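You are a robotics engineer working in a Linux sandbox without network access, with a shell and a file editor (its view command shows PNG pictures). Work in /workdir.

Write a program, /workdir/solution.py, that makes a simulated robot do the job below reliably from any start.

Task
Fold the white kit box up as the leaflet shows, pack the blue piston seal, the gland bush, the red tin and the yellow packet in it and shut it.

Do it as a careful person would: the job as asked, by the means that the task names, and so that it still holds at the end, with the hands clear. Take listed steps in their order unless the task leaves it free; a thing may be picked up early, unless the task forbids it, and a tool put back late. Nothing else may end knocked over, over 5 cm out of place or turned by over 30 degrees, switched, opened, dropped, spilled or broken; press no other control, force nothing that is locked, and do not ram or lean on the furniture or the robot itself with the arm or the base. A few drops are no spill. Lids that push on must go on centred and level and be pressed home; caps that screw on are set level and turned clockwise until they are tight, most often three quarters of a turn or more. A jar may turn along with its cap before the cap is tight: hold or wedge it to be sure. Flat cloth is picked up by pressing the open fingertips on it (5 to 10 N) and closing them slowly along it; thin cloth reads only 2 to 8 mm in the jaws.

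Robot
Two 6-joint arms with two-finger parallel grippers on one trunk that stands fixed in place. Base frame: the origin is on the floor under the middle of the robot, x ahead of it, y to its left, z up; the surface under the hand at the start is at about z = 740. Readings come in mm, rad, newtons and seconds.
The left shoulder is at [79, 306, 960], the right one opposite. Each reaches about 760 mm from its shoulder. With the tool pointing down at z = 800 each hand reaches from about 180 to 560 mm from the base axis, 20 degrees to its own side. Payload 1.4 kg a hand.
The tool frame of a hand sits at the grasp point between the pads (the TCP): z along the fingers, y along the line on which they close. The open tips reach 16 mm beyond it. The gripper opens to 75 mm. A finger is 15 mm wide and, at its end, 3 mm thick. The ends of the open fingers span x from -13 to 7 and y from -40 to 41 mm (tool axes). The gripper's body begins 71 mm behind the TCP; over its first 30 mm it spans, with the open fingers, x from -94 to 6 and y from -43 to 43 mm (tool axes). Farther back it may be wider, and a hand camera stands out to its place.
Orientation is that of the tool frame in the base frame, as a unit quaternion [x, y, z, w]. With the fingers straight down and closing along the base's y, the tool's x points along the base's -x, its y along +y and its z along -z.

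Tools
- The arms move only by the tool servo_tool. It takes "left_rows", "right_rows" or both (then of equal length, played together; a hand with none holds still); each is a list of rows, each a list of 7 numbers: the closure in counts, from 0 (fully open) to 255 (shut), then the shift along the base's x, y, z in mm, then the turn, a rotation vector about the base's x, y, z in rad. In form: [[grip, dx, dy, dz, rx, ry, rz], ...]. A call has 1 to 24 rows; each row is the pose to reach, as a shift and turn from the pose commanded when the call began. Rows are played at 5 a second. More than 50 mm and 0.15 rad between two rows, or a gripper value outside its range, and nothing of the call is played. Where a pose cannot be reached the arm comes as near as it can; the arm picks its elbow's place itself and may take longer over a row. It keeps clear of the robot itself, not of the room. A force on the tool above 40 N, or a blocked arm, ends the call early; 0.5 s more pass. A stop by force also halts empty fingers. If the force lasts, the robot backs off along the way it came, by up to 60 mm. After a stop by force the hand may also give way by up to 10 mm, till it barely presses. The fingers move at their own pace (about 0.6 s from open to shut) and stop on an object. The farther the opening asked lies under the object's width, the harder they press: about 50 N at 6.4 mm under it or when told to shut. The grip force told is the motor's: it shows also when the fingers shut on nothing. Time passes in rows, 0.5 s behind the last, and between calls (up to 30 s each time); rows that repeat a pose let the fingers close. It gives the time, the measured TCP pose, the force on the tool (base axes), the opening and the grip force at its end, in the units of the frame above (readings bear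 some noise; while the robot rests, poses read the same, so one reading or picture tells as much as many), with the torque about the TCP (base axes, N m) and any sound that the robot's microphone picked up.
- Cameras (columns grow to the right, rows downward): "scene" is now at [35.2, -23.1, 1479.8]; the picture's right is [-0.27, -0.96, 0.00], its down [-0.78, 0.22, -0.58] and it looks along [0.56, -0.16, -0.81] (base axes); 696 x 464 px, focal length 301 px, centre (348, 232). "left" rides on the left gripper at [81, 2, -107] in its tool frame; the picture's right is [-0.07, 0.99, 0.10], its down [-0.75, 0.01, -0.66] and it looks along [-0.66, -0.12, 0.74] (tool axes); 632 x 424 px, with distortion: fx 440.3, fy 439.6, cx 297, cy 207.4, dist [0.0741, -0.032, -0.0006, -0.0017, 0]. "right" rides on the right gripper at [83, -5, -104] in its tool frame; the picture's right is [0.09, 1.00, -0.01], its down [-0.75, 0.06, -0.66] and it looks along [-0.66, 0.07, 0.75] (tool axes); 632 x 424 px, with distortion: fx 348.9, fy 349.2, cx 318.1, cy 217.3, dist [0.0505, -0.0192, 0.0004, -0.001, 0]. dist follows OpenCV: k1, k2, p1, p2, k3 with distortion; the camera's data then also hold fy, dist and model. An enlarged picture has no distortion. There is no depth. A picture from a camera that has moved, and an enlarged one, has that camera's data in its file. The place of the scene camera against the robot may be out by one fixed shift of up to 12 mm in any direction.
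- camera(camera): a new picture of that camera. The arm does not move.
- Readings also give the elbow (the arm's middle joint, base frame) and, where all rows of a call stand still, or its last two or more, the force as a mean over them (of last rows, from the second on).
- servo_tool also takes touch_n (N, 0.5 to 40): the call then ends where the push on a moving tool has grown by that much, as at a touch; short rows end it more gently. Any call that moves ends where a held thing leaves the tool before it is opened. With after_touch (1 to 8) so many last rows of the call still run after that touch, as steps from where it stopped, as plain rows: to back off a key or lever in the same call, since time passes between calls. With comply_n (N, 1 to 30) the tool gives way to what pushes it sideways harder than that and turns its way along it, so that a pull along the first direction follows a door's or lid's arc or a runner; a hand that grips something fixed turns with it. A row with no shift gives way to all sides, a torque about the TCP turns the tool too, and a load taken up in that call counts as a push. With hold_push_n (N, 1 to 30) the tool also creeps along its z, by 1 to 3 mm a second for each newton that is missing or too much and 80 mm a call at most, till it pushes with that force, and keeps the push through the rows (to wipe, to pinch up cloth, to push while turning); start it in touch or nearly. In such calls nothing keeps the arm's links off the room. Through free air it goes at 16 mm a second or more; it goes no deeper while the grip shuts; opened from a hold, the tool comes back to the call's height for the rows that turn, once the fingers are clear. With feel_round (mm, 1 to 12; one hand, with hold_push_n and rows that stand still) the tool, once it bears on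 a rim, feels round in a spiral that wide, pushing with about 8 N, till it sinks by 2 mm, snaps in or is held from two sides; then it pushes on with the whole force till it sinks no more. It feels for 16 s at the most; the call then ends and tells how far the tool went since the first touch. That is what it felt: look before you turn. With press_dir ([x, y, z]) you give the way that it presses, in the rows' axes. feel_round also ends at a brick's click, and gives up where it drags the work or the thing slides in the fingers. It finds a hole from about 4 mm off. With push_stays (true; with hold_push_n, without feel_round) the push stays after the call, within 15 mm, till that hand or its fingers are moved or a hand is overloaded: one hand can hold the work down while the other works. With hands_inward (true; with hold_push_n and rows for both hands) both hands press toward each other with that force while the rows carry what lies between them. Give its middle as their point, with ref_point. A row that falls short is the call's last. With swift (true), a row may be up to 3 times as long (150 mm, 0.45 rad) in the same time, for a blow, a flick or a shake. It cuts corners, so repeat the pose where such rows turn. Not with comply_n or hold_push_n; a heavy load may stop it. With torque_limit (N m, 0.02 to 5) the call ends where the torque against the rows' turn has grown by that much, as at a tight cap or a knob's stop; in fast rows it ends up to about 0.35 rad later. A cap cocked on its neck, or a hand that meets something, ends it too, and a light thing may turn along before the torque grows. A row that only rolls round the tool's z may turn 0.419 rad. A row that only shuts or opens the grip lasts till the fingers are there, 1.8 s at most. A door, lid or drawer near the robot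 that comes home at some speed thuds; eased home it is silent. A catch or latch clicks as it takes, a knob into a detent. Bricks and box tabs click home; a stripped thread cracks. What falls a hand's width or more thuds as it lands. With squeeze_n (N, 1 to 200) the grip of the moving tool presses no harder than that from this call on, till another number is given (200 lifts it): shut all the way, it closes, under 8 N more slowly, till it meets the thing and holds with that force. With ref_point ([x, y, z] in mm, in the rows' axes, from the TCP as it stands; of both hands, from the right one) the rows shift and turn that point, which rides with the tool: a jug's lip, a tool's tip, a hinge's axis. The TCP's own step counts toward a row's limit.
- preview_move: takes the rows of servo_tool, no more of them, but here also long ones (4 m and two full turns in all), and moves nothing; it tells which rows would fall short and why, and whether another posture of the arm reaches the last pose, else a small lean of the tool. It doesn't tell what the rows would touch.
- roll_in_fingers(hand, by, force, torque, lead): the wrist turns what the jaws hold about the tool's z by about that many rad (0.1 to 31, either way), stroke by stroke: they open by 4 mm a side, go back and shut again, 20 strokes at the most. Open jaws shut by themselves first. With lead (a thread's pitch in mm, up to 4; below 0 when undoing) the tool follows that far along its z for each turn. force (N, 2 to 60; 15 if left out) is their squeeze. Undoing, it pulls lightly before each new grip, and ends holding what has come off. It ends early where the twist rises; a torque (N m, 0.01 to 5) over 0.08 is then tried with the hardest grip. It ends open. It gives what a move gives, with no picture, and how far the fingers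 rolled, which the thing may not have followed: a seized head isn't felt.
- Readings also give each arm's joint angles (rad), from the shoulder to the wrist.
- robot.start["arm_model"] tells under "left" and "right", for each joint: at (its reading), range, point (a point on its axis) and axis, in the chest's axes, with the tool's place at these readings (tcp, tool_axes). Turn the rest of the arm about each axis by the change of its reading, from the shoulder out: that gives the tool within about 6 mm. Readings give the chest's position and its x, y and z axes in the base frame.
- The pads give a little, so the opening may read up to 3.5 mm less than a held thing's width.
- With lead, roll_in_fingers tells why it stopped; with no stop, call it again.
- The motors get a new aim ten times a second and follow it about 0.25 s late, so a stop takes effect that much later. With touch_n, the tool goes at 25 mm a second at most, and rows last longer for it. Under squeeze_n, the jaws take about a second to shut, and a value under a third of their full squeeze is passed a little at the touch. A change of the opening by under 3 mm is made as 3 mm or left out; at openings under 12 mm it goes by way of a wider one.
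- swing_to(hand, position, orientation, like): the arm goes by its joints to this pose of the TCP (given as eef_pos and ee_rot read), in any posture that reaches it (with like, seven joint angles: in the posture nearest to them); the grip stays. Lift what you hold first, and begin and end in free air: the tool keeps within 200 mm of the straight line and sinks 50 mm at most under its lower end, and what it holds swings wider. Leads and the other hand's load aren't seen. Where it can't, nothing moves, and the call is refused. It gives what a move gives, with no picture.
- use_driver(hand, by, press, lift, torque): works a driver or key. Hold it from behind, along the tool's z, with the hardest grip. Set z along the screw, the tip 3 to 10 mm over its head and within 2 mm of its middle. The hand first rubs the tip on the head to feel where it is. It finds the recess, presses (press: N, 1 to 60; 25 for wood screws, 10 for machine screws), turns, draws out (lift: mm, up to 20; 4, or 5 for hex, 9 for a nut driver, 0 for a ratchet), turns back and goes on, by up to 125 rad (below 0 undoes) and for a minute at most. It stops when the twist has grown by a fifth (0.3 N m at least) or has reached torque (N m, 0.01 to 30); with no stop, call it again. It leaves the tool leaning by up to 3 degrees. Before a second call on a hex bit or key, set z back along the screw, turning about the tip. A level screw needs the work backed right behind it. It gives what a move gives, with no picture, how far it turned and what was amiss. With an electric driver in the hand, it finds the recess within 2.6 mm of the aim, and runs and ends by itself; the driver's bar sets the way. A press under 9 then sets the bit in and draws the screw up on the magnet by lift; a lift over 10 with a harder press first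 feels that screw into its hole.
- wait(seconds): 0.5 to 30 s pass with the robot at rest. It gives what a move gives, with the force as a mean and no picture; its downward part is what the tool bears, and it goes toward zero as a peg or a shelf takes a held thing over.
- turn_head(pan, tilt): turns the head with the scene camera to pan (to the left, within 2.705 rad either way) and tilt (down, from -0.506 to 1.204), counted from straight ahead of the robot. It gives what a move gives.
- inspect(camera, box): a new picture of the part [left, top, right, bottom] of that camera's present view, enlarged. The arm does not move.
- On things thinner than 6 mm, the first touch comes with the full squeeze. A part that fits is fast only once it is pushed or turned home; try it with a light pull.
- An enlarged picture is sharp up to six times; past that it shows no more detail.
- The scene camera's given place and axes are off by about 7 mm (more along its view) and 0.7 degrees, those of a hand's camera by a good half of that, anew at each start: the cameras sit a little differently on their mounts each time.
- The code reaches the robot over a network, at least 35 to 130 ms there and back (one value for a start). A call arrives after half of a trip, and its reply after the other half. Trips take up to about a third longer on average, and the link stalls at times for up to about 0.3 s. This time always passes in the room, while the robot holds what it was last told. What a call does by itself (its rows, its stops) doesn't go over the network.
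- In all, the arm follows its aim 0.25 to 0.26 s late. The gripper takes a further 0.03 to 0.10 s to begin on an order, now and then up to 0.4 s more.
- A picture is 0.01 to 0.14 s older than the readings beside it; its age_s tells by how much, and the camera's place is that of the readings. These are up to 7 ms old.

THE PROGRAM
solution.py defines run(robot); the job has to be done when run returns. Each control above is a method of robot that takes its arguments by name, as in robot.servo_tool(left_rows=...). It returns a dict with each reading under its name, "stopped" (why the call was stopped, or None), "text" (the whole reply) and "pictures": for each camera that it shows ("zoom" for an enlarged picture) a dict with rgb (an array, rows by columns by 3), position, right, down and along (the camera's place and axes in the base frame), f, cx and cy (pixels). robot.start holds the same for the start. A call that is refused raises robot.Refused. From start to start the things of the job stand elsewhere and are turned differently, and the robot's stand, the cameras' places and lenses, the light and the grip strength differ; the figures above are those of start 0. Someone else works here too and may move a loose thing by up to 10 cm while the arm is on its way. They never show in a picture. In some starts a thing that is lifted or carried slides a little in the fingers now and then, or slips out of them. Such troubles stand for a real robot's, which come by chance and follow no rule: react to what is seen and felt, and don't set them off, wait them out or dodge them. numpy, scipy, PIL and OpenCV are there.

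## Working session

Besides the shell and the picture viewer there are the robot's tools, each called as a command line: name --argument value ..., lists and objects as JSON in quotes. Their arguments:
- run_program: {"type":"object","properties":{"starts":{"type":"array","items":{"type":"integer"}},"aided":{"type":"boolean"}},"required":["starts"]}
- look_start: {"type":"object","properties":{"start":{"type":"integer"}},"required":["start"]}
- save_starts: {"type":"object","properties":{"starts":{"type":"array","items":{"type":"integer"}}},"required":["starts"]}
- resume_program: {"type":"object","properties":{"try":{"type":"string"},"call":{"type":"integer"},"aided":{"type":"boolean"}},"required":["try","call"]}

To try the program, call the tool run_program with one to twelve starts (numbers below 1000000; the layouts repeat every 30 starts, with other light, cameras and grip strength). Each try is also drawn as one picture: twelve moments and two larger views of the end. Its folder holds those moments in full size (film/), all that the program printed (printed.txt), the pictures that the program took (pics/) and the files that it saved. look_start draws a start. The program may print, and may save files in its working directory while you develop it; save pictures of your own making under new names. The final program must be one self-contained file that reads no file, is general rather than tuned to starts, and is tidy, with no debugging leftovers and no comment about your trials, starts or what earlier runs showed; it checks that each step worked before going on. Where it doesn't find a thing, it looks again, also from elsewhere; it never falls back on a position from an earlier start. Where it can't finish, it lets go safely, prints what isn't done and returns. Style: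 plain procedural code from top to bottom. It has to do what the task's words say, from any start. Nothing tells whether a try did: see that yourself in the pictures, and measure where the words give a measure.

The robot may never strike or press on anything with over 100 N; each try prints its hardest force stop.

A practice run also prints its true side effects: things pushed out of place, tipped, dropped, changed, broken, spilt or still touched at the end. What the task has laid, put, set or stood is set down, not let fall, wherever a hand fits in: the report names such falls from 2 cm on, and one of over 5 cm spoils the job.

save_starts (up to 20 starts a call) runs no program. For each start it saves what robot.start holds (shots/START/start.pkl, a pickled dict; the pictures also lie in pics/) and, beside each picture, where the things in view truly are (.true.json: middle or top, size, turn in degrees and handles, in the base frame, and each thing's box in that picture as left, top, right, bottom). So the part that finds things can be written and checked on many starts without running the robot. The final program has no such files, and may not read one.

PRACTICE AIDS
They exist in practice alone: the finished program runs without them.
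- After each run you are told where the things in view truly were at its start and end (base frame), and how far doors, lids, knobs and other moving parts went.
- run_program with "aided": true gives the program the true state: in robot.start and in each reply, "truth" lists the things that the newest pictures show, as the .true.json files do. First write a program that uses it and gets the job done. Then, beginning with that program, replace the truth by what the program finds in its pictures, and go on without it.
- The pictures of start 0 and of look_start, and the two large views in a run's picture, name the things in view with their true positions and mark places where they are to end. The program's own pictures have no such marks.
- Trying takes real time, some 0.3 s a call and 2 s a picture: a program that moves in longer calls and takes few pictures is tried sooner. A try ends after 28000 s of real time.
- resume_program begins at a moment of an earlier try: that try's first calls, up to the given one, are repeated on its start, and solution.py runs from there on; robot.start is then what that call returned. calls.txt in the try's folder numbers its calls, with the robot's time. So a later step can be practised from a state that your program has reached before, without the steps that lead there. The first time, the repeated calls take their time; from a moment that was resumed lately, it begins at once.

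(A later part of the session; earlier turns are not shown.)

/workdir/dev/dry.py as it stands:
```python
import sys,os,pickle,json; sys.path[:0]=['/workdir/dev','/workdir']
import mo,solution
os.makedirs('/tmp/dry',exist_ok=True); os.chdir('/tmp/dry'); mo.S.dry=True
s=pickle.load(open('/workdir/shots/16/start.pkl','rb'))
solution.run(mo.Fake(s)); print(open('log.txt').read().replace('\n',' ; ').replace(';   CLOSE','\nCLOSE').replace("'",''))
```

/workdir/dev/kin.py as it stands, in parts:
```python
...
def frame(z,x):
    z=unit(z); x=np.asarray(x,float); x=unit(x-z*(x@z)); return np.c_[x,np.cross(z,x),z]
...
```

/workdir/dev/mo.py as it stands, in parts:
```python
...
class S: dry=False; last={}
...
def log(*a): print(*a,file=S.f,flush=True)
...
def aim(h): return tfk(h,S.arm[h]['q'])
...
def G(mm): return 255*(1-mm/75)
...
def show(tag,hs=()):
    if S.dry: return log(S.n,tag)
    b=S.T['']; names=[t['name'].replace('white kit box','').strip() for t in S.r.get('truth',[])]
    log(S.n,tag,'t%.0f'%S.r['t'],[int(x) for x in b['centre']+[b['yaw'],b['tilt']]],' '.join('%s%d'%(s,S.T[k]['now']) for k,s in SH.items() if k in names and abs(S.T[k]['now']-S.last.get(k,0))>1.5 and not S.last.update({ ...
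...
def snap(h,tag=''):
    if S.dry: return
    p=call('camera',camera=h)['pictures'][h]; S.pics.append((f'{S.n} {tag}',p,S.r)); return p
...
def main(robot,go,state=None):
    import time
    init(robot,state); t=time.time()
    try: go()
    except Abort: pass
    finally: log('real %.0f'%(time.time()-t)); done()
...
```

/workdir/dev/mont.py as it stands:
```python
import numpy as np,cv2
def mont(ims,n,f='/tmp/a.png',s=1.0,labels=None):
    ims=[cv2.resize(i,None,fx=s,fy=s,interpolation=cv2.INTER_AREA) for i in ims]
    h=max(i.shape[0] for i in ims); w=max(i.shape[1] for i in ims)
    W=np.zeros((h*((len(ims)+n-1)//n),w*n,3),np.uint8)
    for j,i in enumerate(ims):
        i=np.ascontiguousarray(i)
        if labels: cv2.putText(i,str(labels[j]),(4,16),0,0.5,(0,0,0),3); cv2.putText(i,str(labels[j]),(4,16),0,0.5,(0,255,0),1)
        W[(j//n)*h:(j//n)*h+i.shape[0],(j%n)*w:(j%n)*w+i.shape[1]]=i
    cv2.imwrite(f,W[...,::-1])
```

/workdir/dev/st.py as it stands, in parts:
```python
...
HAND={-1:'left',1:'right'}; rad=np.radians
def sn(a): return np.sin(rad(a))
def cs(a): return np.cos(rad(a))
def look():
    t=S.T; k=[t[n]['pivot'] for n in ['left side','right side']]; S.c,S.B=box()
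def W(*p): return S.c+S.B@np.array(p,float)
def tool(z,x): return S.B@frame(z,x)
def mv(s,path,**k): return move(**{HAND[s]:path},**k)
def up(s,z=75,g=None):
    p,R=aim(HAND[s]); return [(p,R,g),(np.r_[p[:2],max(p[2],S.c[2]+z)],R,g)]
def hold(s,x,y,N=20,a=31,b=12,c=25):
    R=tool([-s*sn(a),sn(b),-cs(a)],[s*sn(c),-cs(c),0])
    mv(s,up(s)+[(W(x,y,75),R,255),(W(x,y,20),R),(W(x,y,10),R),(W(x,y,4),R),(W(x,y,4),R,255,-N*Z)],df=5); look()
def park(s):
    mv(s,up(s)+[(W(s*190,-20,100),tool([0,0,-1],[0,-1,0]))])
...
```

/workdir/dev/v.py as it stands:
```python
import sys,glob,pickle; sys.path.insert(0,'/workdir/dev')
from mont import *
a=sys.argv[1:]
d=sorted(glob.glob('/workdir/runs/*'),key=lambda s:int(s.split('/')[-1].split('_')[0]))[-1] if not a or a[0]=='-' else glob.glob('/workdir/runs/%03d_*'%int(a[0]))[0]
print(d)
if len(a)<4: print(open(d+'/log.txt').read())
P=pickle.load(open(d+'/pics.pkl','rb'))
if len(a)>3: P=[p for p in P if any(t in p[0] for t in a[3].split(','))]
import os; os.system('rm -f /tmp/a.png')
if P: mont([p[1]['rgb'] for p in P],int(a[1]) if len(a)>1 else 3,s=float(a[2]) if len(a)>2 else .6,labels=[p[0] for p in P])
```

resume_program --try "042_start16" --call 75 --aided true

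```text
start 16: the program ran to its end; ended at 203 s after 10 calls; force stops 0; side effects: sk box front is still touched; sk box inner is still touched; picture: runs/044_start16/film.png
truly, at the start (base frame, mm): white kit box middle [361.0, 7.0, 735.0], turned -92.0 degrees; blue piston seal middle [283.0, 229.0, 742.0], turned 62.0 degrees; white kit box inside top [363.0, 7.0, 737.0], turned -92.0 degrees; gland bush middle [517.0, 226.0, 742.0], turned -103.0 degrees; red tin middle [344.0, -291.0, 743.0], turned -123.0 degrees; yellow packet middle [295.0, -184.0, 743.0], turned -99.0 degrees; white kit box left front ear middle [266.0, 120.0, 735.0], turned to -0.0 degrees (shut 90.0, open 0.0); white kit box right side middle [357.0, -102.0, 735.0], turned to 0.0 degrees (shut 90.0, open 0.0); white kit box left side middle [365.0, 116.0, 735.0], turned to 0.0 degrees (shut 90.0, open 0.0); white kit box right front ear middle [257.0, -98.0, 735.0], turned to -0.0 degrees (shut 90.0, open 0.0); white kit box front wall middle [264.0, 11.0, 735.0], turned to -0.0 degrees (shut 90.0, open 0.0); white kit box wall top middle [238.0, 12.0, 735.0], turned to -0.0 degrees (shut 90.0, open 0.0); white kit box right back ear middle [453.0, -106.0, 735.0], turned to 0.0 degrees (shut 90.0, open 0.0); white kit box inner wall middle [213.0, 13.0, 735.0], turned to 0.0 degrees (shut 90.0, open 0.0); white kit box left back ear middle [461.0, 112.0, 735.0], turned to 0.0 degrees (shut 90.0, open 0.0); white kit box back wall middle [458.0, 3.0, 735.0], turned to -0.0 degrees (shut 90.0, open 0.0)
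truly, at the end (base frame, mm): white kit box middle [425.0, 7.0, 735.0], turned -90.0 degrees; blue piston seal middle [283.0, 229.0, 742.0], turned 62.0 degrees; white kit box inside top [427.0, 7.0, 737.0], turned -90.0 degrees; red tin middle [344.0, -291.0, 743.0], turned -123.0 degrees; yellow packet middle [295.0, -184.0, 743.0], turned -99.0 degrees; white kit box left front ear middle [354.0, 67.0, 759.0], turned to 89.1 degrees (shut 90.0, open 0.0); white kit box inner wall middle [368.0, 8.0, 770.0], turned to 88.7 degrees (shut 90.0, open 0.0); white kit box front wall middle [349.0, 8.0, 758.0], turned to 85.4 degrees (shut 90.0, open 0.0); white kit box wall top middle [350.0, 8.0, 783.0], turned to 47.7 degrees (shut 90.0, open 0.0); white kit box left side middle [425.0, 95.0, 758.0], turned to 87.1 degrees (shut 90.0, open 0.0); white kit box right front ear middle [354.0, -51.0, 759.0], turned to 89.1 degrees (shut 90.0, open 0.0); white kit box right side middle [425.0, -80.0, 758.0], turned to 87.1 degrees (shut 90.0, open 0.0); white kit box left back ear middle [496.0, 69.0, 759.0], turned to 89.2 degrees (shut 90.0, open 0.0); white kit box right back ear middle [496.0, -55.0, 759.0], turned to 89.2 degrees (shut 90.0, open 0.0); white kit box back wall middle [522.0, 7.0, 735.0], turned to 0.0 degrees (shut 90.0, open 0.0); white kit box lid middle [613.0, 7.0, 735.0], turned to 0.0 degrees (shut 90.0, open 0.0)
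truly, parts that move: white kit box left front ear turns from 90 (shut) to 0 (open) degrees: -0 at the start, -0 to 90 on the way, 89.1 at the end; white kit box right side turns from 90 (shut) to 0 (open) degrees: 0 at the start, 0 to 88.3 on the way, 87.1 at the end; white kit box left side turns from 90 (shut) to 0 (open) degrees: 0 at the start, 0 to 88.3 on the way, 87.1 at the end; white kit box right front ear turns from 90 (shut) to 0 (open) degrees: -0 at the start, -0 to 89.1 on the way, 89.1 at the end; white kit box front wall turns from 90 (shut) to 0 (open) degrees: -0 at the start, -0 to 90.5 on the way, 85.4 at the end; white kit box wall top turns from 90 (shut) to 0 (open) degrees: -0 at the start, -0 to 69.9 on the way, 47.7 at the end; white kit box right back ear turns from 90 (shut) to 0 (open) degrees: 0 at the start, 0 to 89.3 on the way, 89.2 at the end; white kit box inner wall turns from 90 (shut) to 0 (open) degrees: 0 at the start, 0 to 120.6 on the way, 88.7 at the end
```

```bash
cd /workdir && python3 dev/v.py - 4 .7
```

```text
/workdir/runs/044_start16
76 above t194 [437, 5, 735, -93, 0] L87 R87 LF90 LB89 RB89 F90 T56 I120 | r err [-1.4  0.3 -0.2] F [-0.5 -1.1  1.1] g0.0
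77 press6 t195 [437, 5, 735, -93, 0]  | r err [-2.9 -1.7 -0.1] F [ 0.5 -1.3  8.4] g0.0
78 press12 t196 [437, 6, 735, -93, 0] T58 | r err [-3.6 -2.1 -1.4] F [ 0.9 -2.2 15.7] g0.0
79 press18 t197 [437, 6, 735, -93, 0] T69 I108 | r err [-3.4 -3.6 -3.4] F [-0.9 -1.6 22.5] g0.0
80 press24 t199 [437, 6, 735, -93, 0]  | r err [-7.4 -6.3 -7.4] F [-0.9  0.  26.6] g0.0
81 press30 t200 [437, 6, 735, -93, 0]  | r err [-9.6 -6.8 -9.9] F [ 0.7  0.2 30.2] g0.0
83 open t201 [437, 6, 735, -93, 0] 
84 up t203 [425, 7, 735, -90, 0] F85 T47 I88
real 28
calls 85
```

View /tmp/a.png

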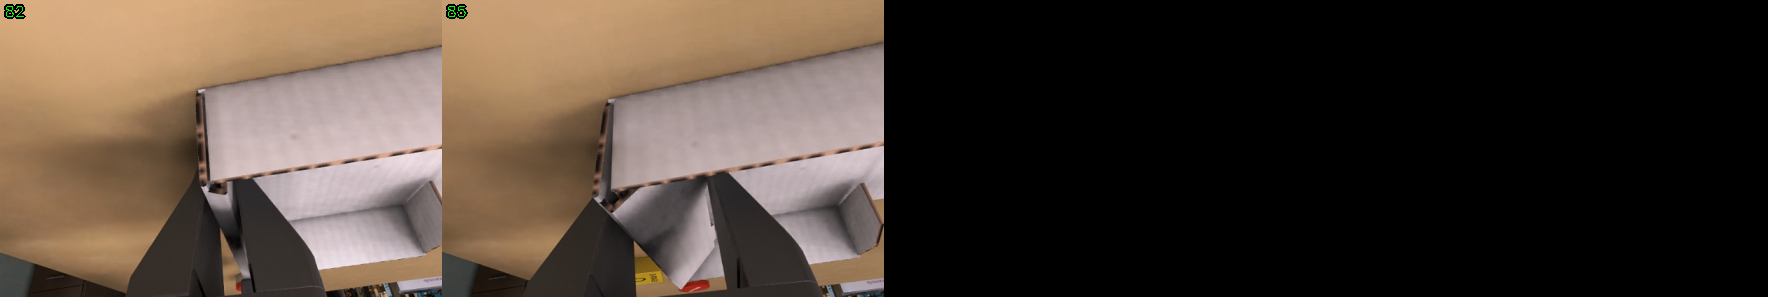

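```bash
cd /workdir && cat > solution.py <<'E'
import sys; sys.path.insert(0,'/workdir/dev')
from st import *
def run(robot): main(robot,go,('042_start16',75))
def go():
    look(); s=1; R=tool([-s*sn(22),sn(5),-cs(22)],[s*sn(5),-cs(5),0]); p,Q=aim('left')
    mv(s,up(s)+[(W(60,-69,70),R),(W(60,-69,52),R)],v=20,df=6); show('above',['right'])
    mv(-1,[(p,Q,255,-4*Z)]*6,squeeze_n=18); show('tight',['left']); log(S.r['left_gripper_force'])
    for N in (12,18,24,30):
        mv(s,[(W(60,-69,47),R,255,-N*Z)]*2); show('press%d'%N,['right','left']); log([S.T[k]['now'] for k in ['front wall','wall top','inner wall']])
    snap('left')
    mv(-1,[(p,Q,G(40))]*2); show('open')
    mv(s,up(s,100),df=6); show('up'); snap('left')
E
```

```text
(no output)
```

resume_program --try "042_start16" --call 75 --aided true

```text
start 16: the program ran to its end; ended at 205 s after 10 calls; force stops 0; side effects: sk box front is still touched; sk box inner is still touched; picture: runs/045_start16/film.png
truly, at the start (base frame, mm): white kit box middle [361.0, 7.0, 735.0], turned -92.0 degrees; blue piston seal middle [283.0, 229.0, 742.0], turned 62.0 degrees; white kit box inside top [363.0, 7.0, 737.0], turned -92.0 degrees; gland bush middle [517.0, 226.0, 742.0], turned -103.0 degrees; red tin middle [344.0, -291.0, 743.0], turned -123.0 degrees; yellow packet middle [295.0, -184.0, 743.0], turned -99.0 degrees; white kit box left front ear middle [266.0, 120.0, 735.0], turned to -0.0 degrees (shut 90.0, open 0.0); white kit box right side middle [357.0, -102.0, 735.0], turned to 0.0 degrees (shut 90.0, open 0.0); white kit box left side middle [365.0, 116.0, 735.0], turned to 0.0 degrees (shut 90.0, open 0.0); white kit box right front ear middle [257.0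, -98.0, 735.0], turned to -0.0 degrees (shut 90.0, open 0.0); white kit box front wall middle [264.0, 11.0, 735.0], turned to -0.0 degrees (shut 90.0, open 0.0); white kit box wall top middle [238.0, 12.0, 735.0], turned to -0.0 degrees (shut 90.0, open 0.0); white kit box right back ear middle [453.0, -106.0, 735.0], turned to 0.0 degrees (shut 90.0, open 0.0); white kit box inner wall middle [213.0, 13.0, 735.0], turned to 0.0 degrees (shut 90.0, open 0.0); white kit box left back ear middle [461.0, 112.0, 735.0], turned to 0.0 degrees (shut 90.0, open 0.0); white kit box back wall middle [458.0, 3.0, 735.0], turned to -0.0 degrees (shut 90.0, open 0.0)
truly, at the end (base frame, mm): white kit box middle [426.0, 8.0, 735.0], turned -90.0 degrees; blue piston seal middle [283.0, 229.0, 742.0], turned 62.0 degrees; white kit box inside top [427.0, 8.0, 737.0], turned -90.0 degrees; red tin middle [344.0, -291.0, 743.0], turned -123.0 degrees; yellow packet middle [295.0, -184.0, 743.0], turned -99.0 degrees; white kit box left front ear middle [355.0, 67.0, 759.0], turned to 89.1 degrees (shut 90.0, open 0.0); white kit box inner wall middle [369.0, 8.0, 770.0], turned to 88.9 degrees (shut 90.0, open 0.0); white kit box front wall middle [350.0, 8.0, 758.0], turned to 85.1 degrees (shut 90.0, open 0.0); white kit box wall top middle [350.0, 8.0, 783.0], turned to 47.7 degrees (shut 90.0, open 0.0); white kit box left side middle [426.0, 95.0, 758.0], turned to 87.4 degrees (shut 90.0, open 0.0); white kit box right front ear middle [354.0, -51.0, 759.0], turned to 89.1 degrees (shut 90.0, open 0.0); white kit box right side middle [425.0, -80.0, 758.0], turned to 87.3 degrees (shut 90.0, open 0.0); white kit box left back ear middle [497.0, 69.0, 759.0], turned to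 89.2 degrees (shut 90.0, open 0.0); white kit box right back ear middle [496.0, -55.0, 759.0], turned to 89.2 degrees (shut 90.0, open 0.0); white kit box back wall middle [522.0, 7.0, 735.0], turned to 0.0 degrees (shut 90.0, open 0.0); white kit box lid middle [614.0, 6.0, 735.0], turned to -0.0 degrees (shut 90.0, open 0.0)
truly, parts that move: white kit box left front ear turns from 90 (shut) to 0 (open) degrees: -0 at the start, -0 to 90 on the way, 89.1 at the end; white kit box right side turns from 90 (shut) to 0 (open) degrees: 0 at the start, 0 to 88.2 on the way, 87.3 at the end; white kit box left side turns from 90 (shut) to 0 (open) degrees: 0 at the start, 0 to 88.2 on the way, 87.4 at the end; white kit box right front ear turns from 90 (shut) to 0 (open) degrees: -0 at the start, -0 to 89.1 on the way, 89.1 at the end; white kit box front wall turns from 90 (shut) to 0 (open) degrees: -0 at the start, -0 to 90.6 on the way, 85.1 at the end; white kit box wall top turns from 90 (shut) to 0 (open) degrees: -0 at the start, -0 to 72.2 on the way, 47.7 at the end; white kit box right back ear turns from 90 (shut) to 0 (open) degrees: 0 at the start, 0 to 89.3 on the way, 89.2 at the end; white kit box inner wall turns from 90 (shut) to 0 (open) degrees: 0 at the start, 0 to 120.6 on the way, 88.9 at the end
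```

```bash
cd /workdir && python3 dev/v.py - 4 .7
```

```text
/workdir/runs/045_start16
76 above t194 [437, 5, 735, -93, 0] L87 R87 LF90 LB89 RB89 F90 T56 I120 | r err [-1.4  0.3 -0.2] F [-0.5 -1.1  1.1] g0.0
77 tight t196 [437, 5, 737, -93, 2] T59 | l err [-3.7  0.9 -4.4] F [ 1.1 -0.3  0. ] g8.7
14.8
78 press12 t198 [437, 6, 737, -93, 2]  | r err [-2.4 -2.5 -1.1] F [-0.4 -1.1 15.9] g0.0 | l err [-3.8  1.  -4.5] F [ 0.9 -0.6 -0.6] g8.7
[90.6, 59.6, 119.8]
79 press18 t199 [437, 6, 737, -93, 1]  | r err [-3.2 -3.9 -2.6] F [-0.1 -0.8 22.4] g0.0 | l err [-3.9  1.  -4.5] F [ 2.1 -0.5  0.4] g8.7
[90.5, 60.1, 119.3]
80 press24 t200 [437, 6, 737, -93, 1]  | r err [-7.1 -5.4 -6. ] F [ 0.9 -0.7 26. ] g0.0 | l err [-3.9  1.  -4.5] F [ 1.9 -1.   0.1] g9.0
[90.5, 60.5, 118.9]
81 press30 t201 [437, 6, 737, -93, 1] T61 I118 | r err [-9.2 -6.5 -8.9] F [ 1.8  1.8 29.5] g0.0 | l err [-3.9  1.1 -4.5] F [ 0.8 -1.3 -0.5] g9.0
[90.5, 61.0, 118.5]
83 open t202 [437, 6, 735, -93, 0] T72 I100
84 up t204 [426, 8, 735, -90, 0] F85 T47 I88
real 32
calls 85
```

```bash
cd /workdir && cat > solution.py <<'E'
import sys; sys.path.insert(0,'/workdir/dev')
from st import *
def run(robot): main(robot,go,('042_start16',75))
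def A(): log([S.T[k]['now'] for k in ['front wall','wall top','inner wall']],S.r['left_gripper_force'])
def go():
    look(); s=1; R=tool([-s*sn(22),sn(5),-cs(22)],[s*sn(5),-cs(5),0]); p,Q=aim('left')
    mv(s,up(s)+[(W(60,-69,70),R),(W(60,-69,52),R),(W(60,-69,47),R,255,-24*Z)],v=20,df=6); show('above',['right']); A()
    for q,d in [(9,10),(13,14),(18,20)]:
        mv(-1,[(p,Q,255,-d*Z)]*6,squeeze_n=q); show('tight',['left']); A()
    snap('left')
    for q in (9,5):
        mv(-1,[(p,Q,255,-6*Z)]*4,squeeze_n=q); show('ease',['left']); A()
    mv(-1,[(p,Q,G(40))]*2); show('open'); A()
    mv(s,up(s,100),df=6); show('up'); snap('left')
E
```

```text
(no output)
```

resume_program --try "042_start16" --call 75 --aided true

```text
start 16: the program ran to its end; ended at 207 s after 10 calls; force stops 0; side effects: the hand isn't clear of sk box; picture: runs/046_start16/film.png
truly, at the start (base frame, mm): white kit box middle [361.0, 7.0, 735.0], turned -92.0 degrees; blue piston seal middle [283.0, 229.0, 742.0], turned 62.0 degrees; white kit box inside top [363.0, 7.0, 737.0], turned -92.0 degrees; gland bush middle [517.0, 226.0, 742.0], turned -103.0 degrees; red tin middle [344.0, -291.0, 743.0], turned -123.0 degrees; yellow packet middle [295.0, -184.0, 743.0], turned -99.0 degrees; white kit box left front ear middle [266.0, 120.0, 735.0], turned to -0.0 degrees (shut 90.0, open 0.0); white kit box right side middle [357.0, -102.0, 735.0], turned to 0.0 degrees (shut 90.0, open 0.0); white kit box left side middle [365.0, 116.0, 735.0], turned to 0.0 degrees (shut 90.0, open 0.0); white kit box right front ear middle [257.0, -98.0, 735.0], turned to -0.0 degrees (shut 90.0, open 0.0); white kit box front wall middle [264.0, 11.0, 735.0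], turned to -0.0 degrees (shut 90.0, open 0.0); white kit box wall top middle [238.0, 12.0, 735.0], turned to -0.0 degrees (shut 90.0, open 0.0); white kit box right back ear middle [453.0, -106.0, 735.0], turned to 0.0 degrees (shut 90.0, open 0.0); white kit box inner wall middle [213.0, 13.0, 735.0], turned to 0.0 degrees (shut 90.0, open 0.0); white kit box left back ear middle [461.0, 112.0, 735.0], turned to 0.0 degrees (shut 90.0, open 0.0); white kit box back wall middle [458.0, 3.0, 735.0], turned to -0.0 degrees (shut 90.0, open 0.0)
truly, at the end (base frame, mm): white kit box middle [437.0, 6.0, 735.0], turned -93.0 degrees; blue piston seal middle [283.0, 229.0, 742.0], turned 62.0 degrees; white kit box inside top [438.0, 6.0, 737.0], turned -93.0 degrees; red tin middle [344.0, -291.0, 743.0], turned -123.0 degrees; yellow packet middle [295.0, -184.0, 743.0], turned -99.0 degrees; white kit box left front ear middle [369.0, 67.0, 758.0], turned to 89.6 degrees (shut 90.0, open 0.0); white kit box front wall middle [362.0, 9.0, 758.0], turned to 89.4 degrees (shut 90.0, open 0.0); white kit box inner wall middle [370.0, 9.0, 759.0], turned to 97.4 degrees (shut 90.0, open 0.0); white kit box wall top middle [366.0, 9.0, 781.0], turned to 81.6 degrees (shut 90.0, open 0.0); white kit box left side middle [441.0, 93.0, 758.0], turned to 88.8 degrees (shut 90.0, open 0.0); white kit box right front ear middle [363.0, -49.0, 758.0], turned to 89.6 degrees (shut 90.0, open 0.0); white kit box right side middle [433.0, -81.0, 758.0], turned to 88.8 degrees (shut 90.0, open 0.0); white kit box left back ear middle [510.0, 64.0, 758.0], turned to 89.3 degrees (shut 90.0, open 0.0); white kit box right back ear middle [505.0, -59.0, 758.0], turned to 89.3 degrees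 (shut 90.0, open 0.0); white kit box back wall middle [533.0, 1.0, 735.0], turned to -0.1 degrees (shut 90.0, open 0.0); white kit box lid middle [625.0, -3.0, 735.0], turned to 0.1 degrees (shut 90.0, open 0.0)
truly, parts that move: white kit box left front ear turns from 90 (shut) to 0 (open) degrees: -0 at the start, -0 to 89.9 on the way, 89.6 at the end; white kit box right side turns from 90 (shut) to 0 (open) degrees: 0 at the start, 0 to 88.8 on the way, 88.8 at the end; white kit box left side turns from 90 (shut) to 0 (open) degrees: 0 at the start, 0 to 88.8 on the way, 88.8 at the end; white kit box right front ear turns from 90 (shut) to 0 (open) degrees: -0 at the start, -0 to 89.6 on the way, 89.6 at the end; white kit box front wall turns from 90 (shut) to 0 (open) degrees: -0 at the start, -0 to 90.5 on the way, 89.4 at the end; white kit box wall top turns from 90 (shut) to 0 (open) degrees: -0 at the start, -0 to 81.6 on the way, 81.6 at the end; white kit box right back ear turns from 90 (shut) to 0 (open) degrees: 0 at the start, 0 to 89.3 on the way, 89.3 at the end; white kit box inner wall turns from 90 (shut) to 0 (open) degrees: 0 at the start, 0 to 120.6 on the way, 97.4 at the end
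```

```bash
cd /workdir && python3 dev/v.py - 4 .7
```

```text
/workdir/runs/046_start16
76 above t195 [437, 6, 735, -92, 0] L88 R88 LF89 LB89 RB89 F89 T69 I108 | r err [-11.4  -8.5  -8.8] F [-0.8 -2.3 26.1] g0.0
[89.8, 69.6, 108.9] 1.4
NOTE 77 heard: click, click
77 tight t197 [437, 5, 736, -93, 1] T80 I100 | l err [-4.3  1.7 -6.1] F [ 1.4 -0.8  2.4] g9.3
[89.6, 80.2, 100.2] 10.1
78 tight t199 [437, 6, 736, -93, 1]  | l err [-5.2  2.2 -6.8] F [0.7 0.4 6.8] g9.3
[89.6, 80.3, 100.2] 10.7
79 tight t201 [437, 6, 736, -93, 1]  | l err [-6.1  2.8 -7.4] F [ 2.5 -1.4 13.3] g9.0
[89.6, 81.0, 99.5] 16.0
81 ease t203 [437, 6, 736, -93, 0]  | l err [-4.2  1.1 -5.9] F [ 1.  -0.7  3.9] g9.3
[89.6, 81.4, 99.1] 11.5
82 ease t204 [437, 6, 736, -93, 0]  | l err [-4.1  1.2 -5.9] F [ 0.7 -0.7  1.5] g9.3
[89.6, 81.4, 99.1] 6.7
83 open t206 [437, 6, 735, -93, 0] I97
[89.7, 81.5, 97.5] 0.1
84 up t207 [437, 6, 735, -93, 0] 
real 32
calls 85
```

```bash
cd /workdir
cat >> dev/st.py <<'E'
def hinge(p,v):
    M=np.eye(4); M[:3,:3]=rv(rad(v)); p=np.array(p,float); M[:3,3]=p-M[:3,:3]@p; return M
def lidM(B,L=0,w=0,f=0,s=1,t=0):
    return hinge([0,-75,0],[t,0,0])@hinge([0,74,1.4],[B,0,0])@hinge([0,119.1,1.4],[L,0,0])@hinge([s*82,0,1.4],[0,-s*w,0])@hinge([0,257.6,1.4],[f,0,0])
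def on(M,s,x,y,lam,g,n=0,F=0,tw=0):
    R=M[:3,:3]@rv(rad([0,-s*tw,0]))@frame([-s*cs(lam),-sn(lam),0],[s*sn(lam),-cs(lam),0])
    return W(*(M@[s*x,y,1.4+n,1])[:3]),S.B@R,G(g),F*S.B@M[:3,2]
def setbox(x):
    if S.dry: S.T['']['centre'][0]=x
    look()
def tilt(s,x=325,t=15):
    R=frame([-s*.35,0,-1],[s,0,0]); g=lambda t,z=0,d=0:(W(*(hinge([0,-75,0],[t,0,0])@[s*45,-70.5,18,1])[:3])+z*Z+d,S.B@rv(rad([t,0,0]))@R)
    mv(s,[g(0)+(G(30),)]); mv(s,[g(0)+(255,)]*6,squeeze_n=20); d=np.r_[x-S.c[0],-S.c[1],0]
    mv(s,[g(t,6),g(t,6,d),g(t,0,d),g(t,0,d)+(255,-3*Z)],v=20); show('tilt',[HAND[s]]); S.c=S.c+d
def lidup(s):
    M=lidM(-3,t=15); P=[on(M,s,x,195,-10,50,5,tw=20) for x in (150,125,92)]
    mv(s,up(s,110)+[(P[0][0]+60*Z,)+P[0][1:]]+P,v=25); show('under',[HAND[s]]); snap(HAND[s])
    mv(s,on(lidM(0,t=15),s,92,195,-10,20,8,tw=15)); p,R=aim(HAND[-s])
    mv(-s,[(p,R,G(35))]*3+[(p+70*Z,R)],squeeze_n=200); show('free'); c,B=S.c,S.B
    hold(-s,-s*35,10,18); S.c,S.B=c,B; show('held',[HAND[s]])
    if not S.dry: look()
    mv(s,[on(lidM(b),s,92,195,l,20,8,F,tw) for b,l,F,tw in [(35,-10,2.5,10),(50,0,2.5,5),(70,12,2,0),(92,25,1.5,0),(92,25,1.5,0)]],v=12); show('raised',[HAND[s]])
def wing(s,B,top=120,come=True):
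    if come:
        P=[on(lidM(B),s,x,195,15,60) for x in (160,125,98)]; mv(s,up(s,110)+[(W(s*170,0,130),P[0][1],G(60))]+P,v=25); show('at',[HAND[s]])
    mv(s,[on(lidM(65),s,100,195,25,20,5)]+[on(lidM(65),s,100,195,25,0)]*3,v=15); show('grip',[HAND[s]]); snap(HAND[s])
    mv(s,[on(lidM(65,w=w,s=s),s,100,195,25,0) for w in np.linspace(0,top,9)]); show('twist',[HAND[s]]); snap(HAND[s])
    mv(s,[on(lidM(b,w=w,s=s),s,x,195,25,g) for b,w,x,g in [(62,95,100,0),(56,68,100,0),(56,68,100,25),(56,68,100,25),(58,68,150,25)]]); show('rel')
def flap(s,B,top=130):
    P=[on(lidM(B),s,x,278,0,60) for x in (140,100,45)]; mv(s,[(W(s*160,40,190),P[0][1],G(60))]+P,v=25); show('at',[HAND[s]])
    mv(s,[on(lidM(b),s,x,278,l,20,8,F) for b,x,l,F in [(60,45,5,.5),(75,42,25,.8),(88,40,50,.8),(90,38,68,.8)]],v=15)
    mv(s,[on(lidM(90),s,38,277,68,0)]*3); show('grip',[HAND[s]]); snap(HAND[s])
    mv(s,[on(lidM(90-35*k,f=top*k),s,38,277,68,0) for k in np.linspace(0,1,9)]); show('twist',[HAND[s]]); snap(HAND[s])
    mv(s,[on(lidM(56,f=f),s,38,y,68,g) for f,y,g in [(100,277,0),(75,277,0),(75,277,25),(75,277,25),(75,325,25)]]); show('rel')
E
cat > solution.py <<'E'
import sys; sys.path.insert(0,'/workdir/dev')
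from st import *
def run(robot): main(robot,go,('046_start16',85))
def go():
    look(); park(1); tilt(-1); lidup(1); setbox(325); wing(1,90,come=False); park(-1); hold(1,35,0,18); wing(-1,52); flap(-1,52)
E
python3 dev/dry.py | grep -v '^CLOSE' | sed 's/IK[^;]*;//g'; python3 dev/dry.py | grep -o 'CLOSE[^;]*\|IK[^;]*' | awk 'NR<40' | cut -c1-120
```

```text
  CLOSE 89 (body, (19, body, 10)) ; 89 tilt 
CLOSE 89 (body, (19, body, 10)) 
CLOSE 90 (body, (19, body, 0)) 
CLOSE 91 (body, (19, body, 0)) 
CLOSE 97 (real, (14, w5, body, 24)) 
CLOSE 101 (body, (0, cam, 12)) 
IK left [333.9 175.8 864. ] 13.4 [-0.1, 0.82, 1.7, 1.55, 0.39, -1.94] 
IK left [355.  173.2 859.2] 20.1 [-0.09, 0.89, 1.58, 1.55, 0.38, -1.92] 
IK left [376.1 170.7 854.5] 28.7 [-0.07, 0.96, 1.44, 1.55, 0.37, -1.9] 
IK left [397.2 168.2 849.7] 39.5 [-0.06, 1.04, 1.29, 1.55, 0.36, -1.88] 
IK left [418.3 165.6 845. ] 54.1 [-0.05, 1.13, 1.11, 1.55, 0.36, -1.87] 
IK left [439.4 163.1 840.2] 76.0 [-0.05, 1.25, 0.87, 1.55, 0.35, -1.85] 
IK left [460.6 160.5 835.5] 131.8 [-0.04, 1.46, 0.35, 1.55, 0.34, -1.82] 
IK left [481.7 158.  830.7] 101.4 [-0.03, 1.52, 0.27, 1.55, 0.33, -1.79] 
IK left [480.7 140.5 830.7] 112.1 [0.01, 1.59, 0.13, 1.55, 0.31, -1.69] 
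IK left [479.8 123.1 830.7] 94.9 [0.04, 1.51, 0.29, 1.55, 0.28, -1.62] 
IK left [479.1 109.6 830.7] 57.9 [0.07, 1.42, 0.51, 1.55, 0.27, -1.56] 
IK left [478.4  96.1 830.7] 24.0 [0.1, 1.35, 0.66, 1.55, 0.25, -1.47] 
CLOSE 102 (body, (0, cam, 0)) (joint, (-1, left, 3, 14)) 
CLOSE 104 (body, (0, cam, 0)) 
CLOSE 105 (real, (15, cam, body, 24)) (body, (0, cam, 0)) 
CLOSE 107 (body, (0, cam, 0)) 
IK left [373.3 163.7 924. ] 79.4 [-0.12, 0.98, 1.36, 1.55, 0.16, -2.09] 
IK left [395.9 159.6 920. ] 105.9 [-0.1, 1.08, 1.13, 1.55, 0.14, -2.09] 
IK left [418.6 155.6 916. ] 148.8 [-0.08, 1.21, 0.79, 1.55, 0.12, -2.09] 
IK left [441.2 151.5 912.1] 201.6 [-0.07, 1.33, 0.41, 1.55, 0.1, -2.09] 
IK left [463.8 147.5 908.1] 212.0 [-0.05, 1.37, 0.32, 1.55, 0.09, -2.09] 
IK left [486.4 143.5 904.1] 177.4 [-0.04, 1.4, 0.3, 1.55, 0.07, -1.92] 
IK left [509.  139.4 900.1] 107.3 [-0.03, 1.47, 0.24, 1.55, 0.06, -1.74] 
IK left [531.6 135.4 896.2] 45.6 [-0.02, 1.52, 0.17, 1.55, 0.05, -1.53] 
IK left [530.6 115.4 896.2] 52.3 [0.02, 1.46, 0.28, 1.55, 0.05, -1.34] 
IK left [529.6  95.4 896.2] 7.2 [0.06, 1.36, 0.5, 1.55, 0.05, -1.23] 
CLOSE 108 (body, (0, cam, 0)) (joint, (-2, left, 5, 10)) 
CLOSE 110 (body, (0, cam, 0)) 
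CLOSE 111 (body, (0, cam, 0)) 
IK left [480.9  35.9 889.9] 17.5 [0.77, 0.81, 2.38, -1.52, 1.91, -1.59] 
IK left [486.8  35.6 884.1] 61.7 [0.76, 0.95, 2.35, -1.52, 1.9, -1.66] 
CLOSE 112 (real, (3, fm, body, 14)) (body, (0, cam, 0)) (joint, (1, left, 3, 16)) 
CLOSE 114 (real, (4, body, body, 0)) (body, (0, cam, 0)) 
```

```bash
cd /workdir && python3 - <<'E'
s=open('dev/st.py').read()
s=s.replace("S.c=S.c+d\n","S.c=S.c+d\n    if S.dry: S.T['']['centre'][:2]=S.c[:2]\n")
s=s.replace("P=[on(lidM(B),s,x,195,15,60) for x in (160,125,98)]; mv(s,up(s,110)+[(W(s*170,0,130),P[0][1],G(60))]+P,v=25)","P=[on(lidM(B),s,x,195,0,60,tw=20) for x in (160,125,98)]; mv(s,up(s,110)+[(W(s*170,60,130),P[0][1],G(60))]+P+[on(lidM(62),s,98,195,10,20,8,.7,15),on(lidM(75),s,98,195,20,20,8,1,5)],v=25)")
s=s.replace("lidM(65","lidM(75").replace("on(lidM(75,w=w,s=s),s,100,195,25,0) for w","on(lidM(75-w/12,w=w,s=s),s,100,195,25,0) for w")
s=s.replace("P=[on(lidM(B),s,x,278,0,60) for x in (140,100,45)]; mv(s,[(W(s*160,40,190)","P=[on(lidM(B),s,x,278,0,60,tw=25) for x in (140,100,45)]; mv(s,[(W(s*160,100,190)")
s=s.replace("[on(lidM(b),s,x,278,l,20,8,F) for b,x,l,F in [(60,45,5,.5),(75,42,25,.8),(88,40,50,.8),(90,38,68,.8)]]","[on(lidM(b),s,x,278,l,24,8,F,tw) for b,x,l,F,tw in [(60,45,10,.5,18),(75,42,25,.8,8),(88,40,50,.8,0),(90,38,68,.8,0)]]")
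s=s.replace("hold(-s,-s*35,10,18)","hold(-s,-s*45,10,15,a=36,b=5,c=50)").replace('def tilt(s,x=325','def tilt(s,x=335').replace('def flap(s,B,top=130)','def flap(s,B,top=120)').replace('lidM(90-35*k','lidM(90-42*k').replace('on(lidM(56,f=f)','on(lidM(50,f=f)')
open('dev/st.py','w').write(s)
E
sed -i 's/setbox(325); //; s/hold(1,35,0,18)/hold(1,45,10,15,a=36,b=5,c=50)/' solution.py
python3 dev/dry.py | grep -o 'CLOSE[^;]*; [^;]*\|IK[^;]*' | awk 'NR<40' | cut -c1-120
```

```text
CLOSE 111 (real, (8, body, body, 16)) ; 111 twist 
CLOSE 112 (real, (10, body, body, 0)) ; 112 rel 
```

resume_program --try "046_start16" --call 85 --aided true

```text
start 16: the program ran to its end; ended at 284 s after 33 calls; force stops 0; side effects: sk box is still touched; sk box right side is still touched; picture: runs/047_start16/film.png
truly, at the start (base frame, mm): white kit box middle [361.0, 7.0, 735.0], turned -92.0 degrees; blue piston seal middle [283.0, 229.0, 742.0], turned 62.0 degrees; white kit box inside top [363.0, 7.0, 737.0], turned -92.0 degrees; gland bush middle [517.0, 226.0, 742.0], turned -103.0 degrees; red tin middle [344.0, -291.0, 743.0], turned -123.0 degrees; yellow packet middle [295.0, -184.0, 743.0], turned -99.0 degrees; white kit box left front ear middle [266.0, 120.0, 735.0], turned to -0.0 degrees (shut 90.0, open 0.0); white kit box right side middle [357.0, -102.0, 735.0], turned to 0.0 degrees (shut 90.0, open 0.0); white kit box left side middle [365.0, 116.0, 735.0], turned to 0.0 degrees (shut 90.0, open 0.0); white kit box right front ear middle [257.0, -98.0, 735.0], turned to -0.0 degrees (shut 90.0, open 0.0); white kit box front wall middle [264.0, 11.0, 735.0], turned to -0.0 degrees (shut 90.0, open 0.0); white kit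 box wall top middle [238.0, 12.0, 735.0], turned to -0.0 degrees (shut 90.0, open 0.0); white kit box right back ear middle [453.0, -106.0, 735.0], turned to 0.0 degrees (shut 90.0, open 0.0); white kit box inner wall middle [213.0, 13.0, 735.0], turned to 0.0 degrees (shut 90.0, open 0.0); white kit box left back ear middle [461.0, 112.0, 735.0], turned to 0.0 degrees (shut 90.0, open 0.0); white kit box back wall middle [458.0, 3.0, 735.0], turned to -0.0 degrees (shut 90.0, open 0.0)
truly, at the end (base frame, mm): white kit box middle [326.0, 4.0, 744.0], turned -99.0 degrees; blue piston seal middle [283.0, 229.0, 742.0], turned 62.0 degrees; white kit box inside top [328.0, 3.0, 745.0], turned -99.0 degrees; gland bush middle [517.0, 226.0, 742.0], turned -103.0 degrees; red tin middle [344.0, -291.0, 743.0], turned -123.0 degrees; yellow packet middle [295.0, -184.0, 743.0], turned -99.0 degrees; white kit box right side middle [313.0, -84.0, 757.0], turned to 88.3 degrees (shut 90.0, open 0.0); white kit box right back ear middle [387.0, -70.0, 761.0], turned to 89.2 degrees (shut 90.0, open 0.0); white kit box back wall middle [419.0, -12.0, 754.0], turned to 26.5 degrees (shut 90.0, open 0.0); white kit box inner wall middle [259.0, 12.0, 768.0], turned to 99.5 degrees (shut 90.0, open 0.0); white kit box front wall middle [252.0, 13.0, 767.0], turned to 89.5 degrees (shut 90.0, open 0.0); white kit box wall top middle [255.0, 10.0, 789.0], turned to 79.4 degrees (shut 90.0, open 0.0); white kit box left back ear middle [405.0, 51.0, 773.0], turned to 89.2 degrees (shut 90.0, open 0.0); white kit box left side middle [339.0, 87.0, 775.0], turned to 88.5 degrees (shut 90.0, open 0.0); white kit box left lid wing middle [517.0, 69.0, 805.0], turned to 0.1 degrees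 (shut 90.0, open 0.0); white kit box right lid wing middle [482.0, -120.0, 798.0], turned to 53.6 degrees (shut 90.0, open 0.0)
truly, parts that move: white kit box left front ear turns from 90 (shut) to 0 (open) degrees: -0 at the start, -0 to 89.9 on the way, 89.9 at the end; white kit box right side turns from 90 (shut) to 0 (open) degrees: 0 at the start, 0 to 88.8 on the way, 88.3 at the end; white kit box left side turns from 90 (shut) to 0 (open) degrees: 0 at the start, 0 to 88.8 on the way, 88.5 at the end; white kit box right front ear turns from 90 (shut) to 0 (open) degrees: -0 at the start, -0 to -0 on the way, -0 at the end; white kit box front wall turns from 90 (shut) to 0 (open) degrees: -0 at the start, -0 to 90.5 on the way, 89.5 at the end; white kit box wall top turns from 90 (shut) to 0 (open) degrees: -0 at the start, -0 to 81.6 on the way, 79.4 at the end; white kit box right back ear turns from 90 (shut) to 0 (open) degrees: 0 at the start, 0 to 89.3 on the way, 89.2 at the end; white kit box inner wall turns from 90 (shut) to 0 (open) degrees: 0 at the start, 0 to 120.6 on the way, 99.5 at the end
```

```bash
cd /workdir && python3 dev/v.py - 4 .5
```

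```text
/workdir/runs/047_start16
89 tilt t216 [335, 3, 755, -92, 15] L88 R88 LF89 LB89 RB89 F89 T81 I99 | l err [-0.5 -0.6  1.7] F [-1.3  2.3 12.5] g9.0
90 under t220 [335, 3, 755, -92, 15]  | r err [-2.  -2.7 -1.6] F [ 0.2 -0.4  0.9] g49.9
93 free t223 [330, 6, 764, -95, 18] T79
94 held t227 [331, 1, 749, -94, 9] B13 Lid7 RW3 | r err [-2.8 -2.7 -5.7] F [ 0.7 -0.8  0.4] g20.0
95 raised t231 [329, 1, 748, -95, 9] B75 Lid1 RW15 | r err [15.1 -5.4  1. ] F [ 6.1 -0.4 -0.8] g20.3
96 grip t233 [329, 1, 748, -95, 9] B64 Lid11 RW-1 | r err [-1.2 -2.6 -3.3] F [-2.5  1.   0.6] g2.0
99 twist t239 [324, 4, 740, -99, 3] B51 Lid0 RW107 | r err [-14.8   1.8 -14.2] F [-2.1 -1.7 -2.5] g2.3
101 rel t242 [325, 4, 743, -98, 5] B27 RW53
105 at t257 [326, 4, 744, -98, 6]  | l err [-4.5 -0.1  2.4] F [-2.7 -1.5  1.1] g19.7
106 grip t259 [326, 4, 744, -98, 6]  | l err [-0.5 -0.2  1.6] F [-3.4  0.3 -1.1] g0.0
109 twist t265 [326, 4, 744, -99, 6]  | l err [-0.3 -0.5  0.2] F [-1.9  3.5 -0.8] g0.0
111 rel t268 [326, 4, 744, -99, 6] 
112 at t272 [326, 4, 744, -99, 6]  | l err [-3.2  0.1 -0.3] F [-0.4  0.4  0.5] g59.7
114 grip t277 [326, 4, 744, -99, 6]  | l err [-2.7  0.9  0.4] F [-2.8  1.3 -1.5] g0.0
116 twist t281 [326, 4, 744, -99, 6]  | l err [ 0.5  2.5 -1.5] F [-0.5  1.1  1.8] g0.0
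118 rel t284 [326, 4, 744, -99, 6] 
real 124
calls 118
```

View /tmp/a.png

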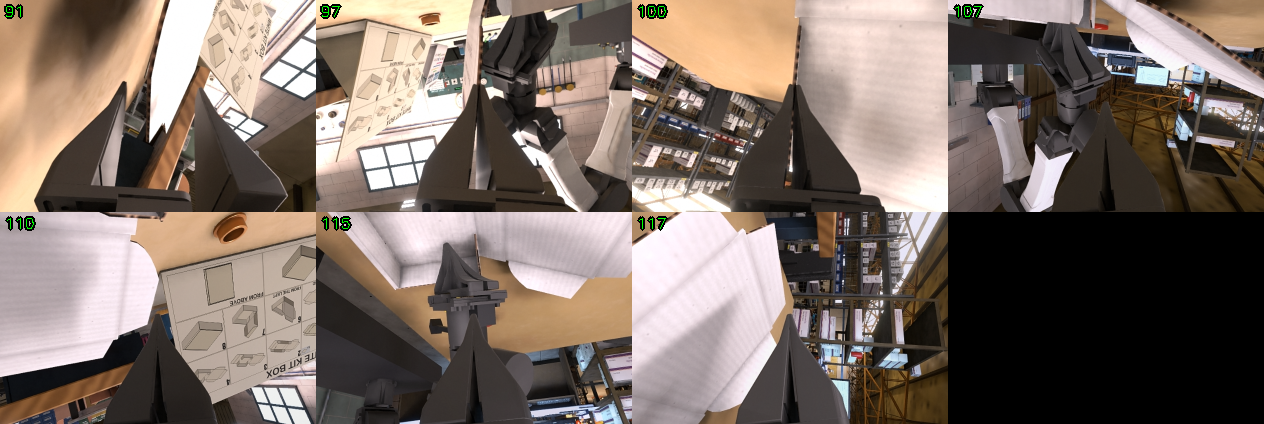

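```bash
cd /workdir && python3 - <<'E'
s=open('dev/st.py').read()
s=s.replace("hold(-s,-s*45,10,15,a=36,b=5,c=50)","hold2(-s)").replace(",68,",",48,").replace('(88,40,50,.8,0)','(88,40,40,.8,0)')
s=s.replace("def lidup(s):","def hold2(s): hold(s,s*32,-15,20,a=30,b=5,c=70)\ndef lidup(s):").replace("def wing(s,B,top=120","def wing(s,B,top=128").replace("def flap(s,B,top=120)","def flap(s,B,top=135)")
open('dev/st.py','w').write(s)
E
sed -i 's/hold(1,45,10,15,a=36,b=5,c=50)/hold2(1)/; s/(-1,52)/(-1,Bk())/g' solution.py; echo "def Bk(): return 48 if S.dry else S.T['back wall']['now']" >> solution.py
python3 dev/dry.py | grep -o 'CLOSE[^;]*; [^;]*\|IK[^;]*' | awk 'NR<40' | cut -c1-120
```

```text
CLOSE 97 (real, (-38, w6, cam, 24)) (cmd, (-22, w5, cam, 24)) ; 98 twist 
CLOSE 99 (real, (-23, w6, cam, 0)) (cmd, (-2, w5, cam, 0)) ; 100 rel 
CLOSE 106 (real, (-35, cam, w6, 24)) (cmd, (-24, cam, w5, 24)) ; 107 twist 
CLOSE 108 (real, (-19, cam, w6, 0)) (cmd, (-3, cam, w5, 0)) ; 109 rel 
IK left [507.8  29.  878.1] 11.7 [0.55, 0.84, 2.34, -1.52, 1.34, -1.58] 
IK left [514.2  28.7 870.8] 49.8 [0.54, 0.97, 2.29, -1.52, 1.33, -1.63] 
CLOSE 113 (joint, (1, left, 3, 16)) ; 114 twist 
```

```bash
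cd /workdir && python3 - <<'E'
s=open('dev/st.py').read()
s=s.replace("top=128","top=118").replace("75-w/12","75-w/5").replace("(62,95,100,0),(56,68,100,0),(56,68,100,25),(56,68,100,25),(58,68,150,25)","(52,95,100,0),(52,62,100,0),(52,62,100,25),(52,62,100,25),(54,62,150,25)").replace("def flap(s,B,top=135)","def flap(s,B,top=125)").replace("s*32,-15,20,a=30,b=5,c=70","s*32,-15,20,a=34,b=5,c=70")
open('dev/st.py','w').write(s)
E
python3 dev/dry.py | grep -o 'CLOSE[^;]*; [^;]*\|IK[^;]*' | awk 'NR<40' | cut -c1-120
```

```text
CLOSE 97 (real, (-4, w6, cam, 24)) (cmd, (12, w5, cam, 24)) ; 98 twist 
CLOSE 99 (real, (4, body, cam, 0)) ; 99 rel 
CLOSE 105 (real, (-7, cam, w5, 24)) (cmd, (16, cam, w5, 24)) ; 106 twist 
CLOSE 107 (real, (5, cam, body, 0)) ; 107 rel 
```

```bash
cd /workdir && cat dev/bx.py dev/shape.py; head -c 1200 dev/opt.py
```

```text
from kin import *
def both(h): return h+[(-x,y) for x,y in h[::-1]]
# name: parent, point on the hinge, axis, outline
PAN={'base':(None,None,None,both([(86.5,-74),(86.5,74)])),
 'F':('base',(0,-74),(-1,0),both([(87.4,-119),(87.4,-79),(86,-74)])),
 'T':('F',(0,-119),(-1,0),both([(83.1,-125.9),(83.1,-119)])),
 'I':('T',(0,-125.9),(-1,0),both([(29.7,-167.5),(32,-170.5),(62.6,-170.5),(64.6,-167.5),(80.3,-167.5),(83.1,-125.9)])),
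 'B':('base',(0,74),(1,0),both([(86,74),(86,119.1)])),
 'Lid':('B',(0,119.1),(1,0),both([(82.1,119.1),(82.1,256.4),(76.8,257.6)])),
 'Fl':('Lid',(0,257.6),(1,0),both([(76.8,257.6),(65.2,293.1)]))}
for s,n in (-1,'L'),(1,'R'):
    m=lambda P:[(s*x,y) for x,y in P][::s]
    PAN[n]=('base',(s*86.5,0),(0,-s),m([(86.5,-70.8),(130.6,-70.8),(130.6,70.8),(86.5,70.8)]))
    PAN[n+'F']=(n,(0,-70.8),(-1,0),m([(89.2,-70.8),(89.2,-128.3),(118.8,-128.3),(128.7,-108.3),(128.7,-70.8)]))
    PAN[n+'B']=(n,(0,70.8),(1,0),m([(128.7,70.8),(128.7,103),(118.8,123),(89.2,123),(89.2,70.8)]))
    PAN[n+'W']=('Lid',(s*82.1,0),(0,-s),m([(82.1,125),(88.9,126.8),(97.6,132.6),(108.6,146.8),(118.3,165.5),(118.3,235.7),(82.1,249.6)]))
def frames(A):
    F={'base':(np.eye(3),np.zeros(3))}
    for k,(par,p,ax,_) in PAN.items():
        if par:
            Q=rod([*ax,0],np.radians(A.get(k,0))); p=np.array([*p,0.]); R,t=F[par]; F[k]=(R@Q,t+R@(p-Q@p))
    return F
def fill(poly,s=4):
    import cv2
    P=np.array(poly,'f4'); g=np.stack(np.meshgrid(*[np.arange(a,b,s) for a,b in zip(P.min(0),P.max(0))]),-1).reshape(-1,2)
    g=[p for p in g if cv2.pointPolygonTest(P,(float(p[0]),float(p[1])),False)>0]+[p for a,b in zip(P,np.roll(P,1,0)) for p in np.linspace(a,b,int(np.linalg.norm(a-b)/2)+2)]
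    return np.c_[g,np.zeros(len(g))]
FILL={}
def boxcloud(A,skip=()):
    if not FILL: FILL.update({k:fill(v[3]) for k,v in PAN.items()})
    F=frames(A); o=[(k,FILL[k]@F[k][0].T+F[k][1]) for k in PAN if k not in skip]
    return np.vstack([v for k,v in o]),np.concatenate([[1.4]*len(v) for k,v in o]),np.array(sum([[k]*len(v) for k,v in o],[]))
from kin import *
from scipy.spatial import cKDTree
def boxpts(lo,hi,s=8):
    g=[np.linspace(a,b,max(2,int(abs(b-a)/s)+2)) for a,b in zip(lo,hi)]
    P=np.stack(np.meshgrid(*g),-1).reshape(-1,3)
    return P[(np.isclose(P,lo)|np.isclose(P,hi)).any(1)]
def finger(s=4):
    P=[]
    for z in np.linspace(16,-71,int(87/s)+1):
        x0=np.interp(-z,[-16,39,60,71],[-6,-67,-94,-94])
        for x in np.linspace(x0,6,int((6-x0)/s)+2):
            t=np.interp(-z,[-16,11,55,71],[3,8,27,27])
            P+=[(x,0,z),(x,t/2,z),(x,t,z)]
    return np.array(P)
FI=finger()
a=np.linspace(0,2*np.pi,24,endpoint=False)
PARTS={'body':boxpts([-94,-47,-101],[6,47,-71]),'motor':np.array([(-44+33*np.cos(t),33*np.sin(t),z) for t in a for z in np.arange(-200,-100,8)]),
 'cam':boxpts([75,-22,-150],[115,22,-105]),'rod':boxpts([-20,-5,-135],[90,5,-125])}
def parts(gap): return dict(PARTS,fp=FI+[0,gap/2,0],fm=FI*[1,-1,1]-[0,gap/2,0])
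def cloud(tcp,R,gap):
    d=parts(gap); return np.vstack(list(d.values()))@R.T+tcp,sum([[k]*len(v) for k,v in d.items()],[])
def dist(a,b):
    d,i=cKDTree(b[0]).query(a[0]); k=d.argmin(); return d[k],a[1][k],b[1][i[k]]
import sys,os,pickle; sys.path[:0]=['/workdir/dev']
import mo,st; from st import *; from col import armcloud,adist,sub,body; from bx import boxcloud
os.makedirs('/tmp/dry',exist_ok=True); os.chdir('/tmp/dry'); S.dry=True
init(mo.Fake(pickle.load(open('/workdir/shots/16/start.pkl','rb'))),('020_start16',19))
def record(f,h):
    T=[]; mo.check=lambda tr:T.extend(tr.get(h,[])); f(); return T
def best(T,h,A,N,lo,hi,n=150):
    o='right' if h=='left' else 'left'; s=1 if o=='right' else -1; ks=['w1','w5','w6','cam','fore']
    def merge(C):
        P,r,k=[np.concatenate(x) for x in zip(*C)]; j=np.unique((P//6).astype(int),axis=0,return_index=True)[1]; j=np.union1d(j,np.where(r>0)[0]); return P[j],r[j],k[j]
    C=[merge([armcloud(S.arm[h]['m'],t[k],75*(1-t[2]/255)) for t in T]) for k in (0,1)]; C[1]=sub(C[1],ks)
    b=boxcloud(A,['base']); j=b[0][:,2]>5; b=(b[0][j]@S.B.T+S.c,b[1][j],b[2][j])
    def f(x):
        R=tool([-s*sn(x[2]),sn(x[3]),-cs(x[2])],[s*sn(x[4]),-cs(x[4]),0]); q,e=tik(o,W(s*x[0],x[1],2),R,S.arm[o]['m']['at']); m=S.arm[o]['m']
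        a=armcloud(m,q,0); c=armcloud(m,q+push(o,q,-N*Z),0); d=[adist(a,C[0]),adist(sub(c,ks),C[1]),adist(a,b),body(c),(round(a[0][a[2]=='cam',2]
```

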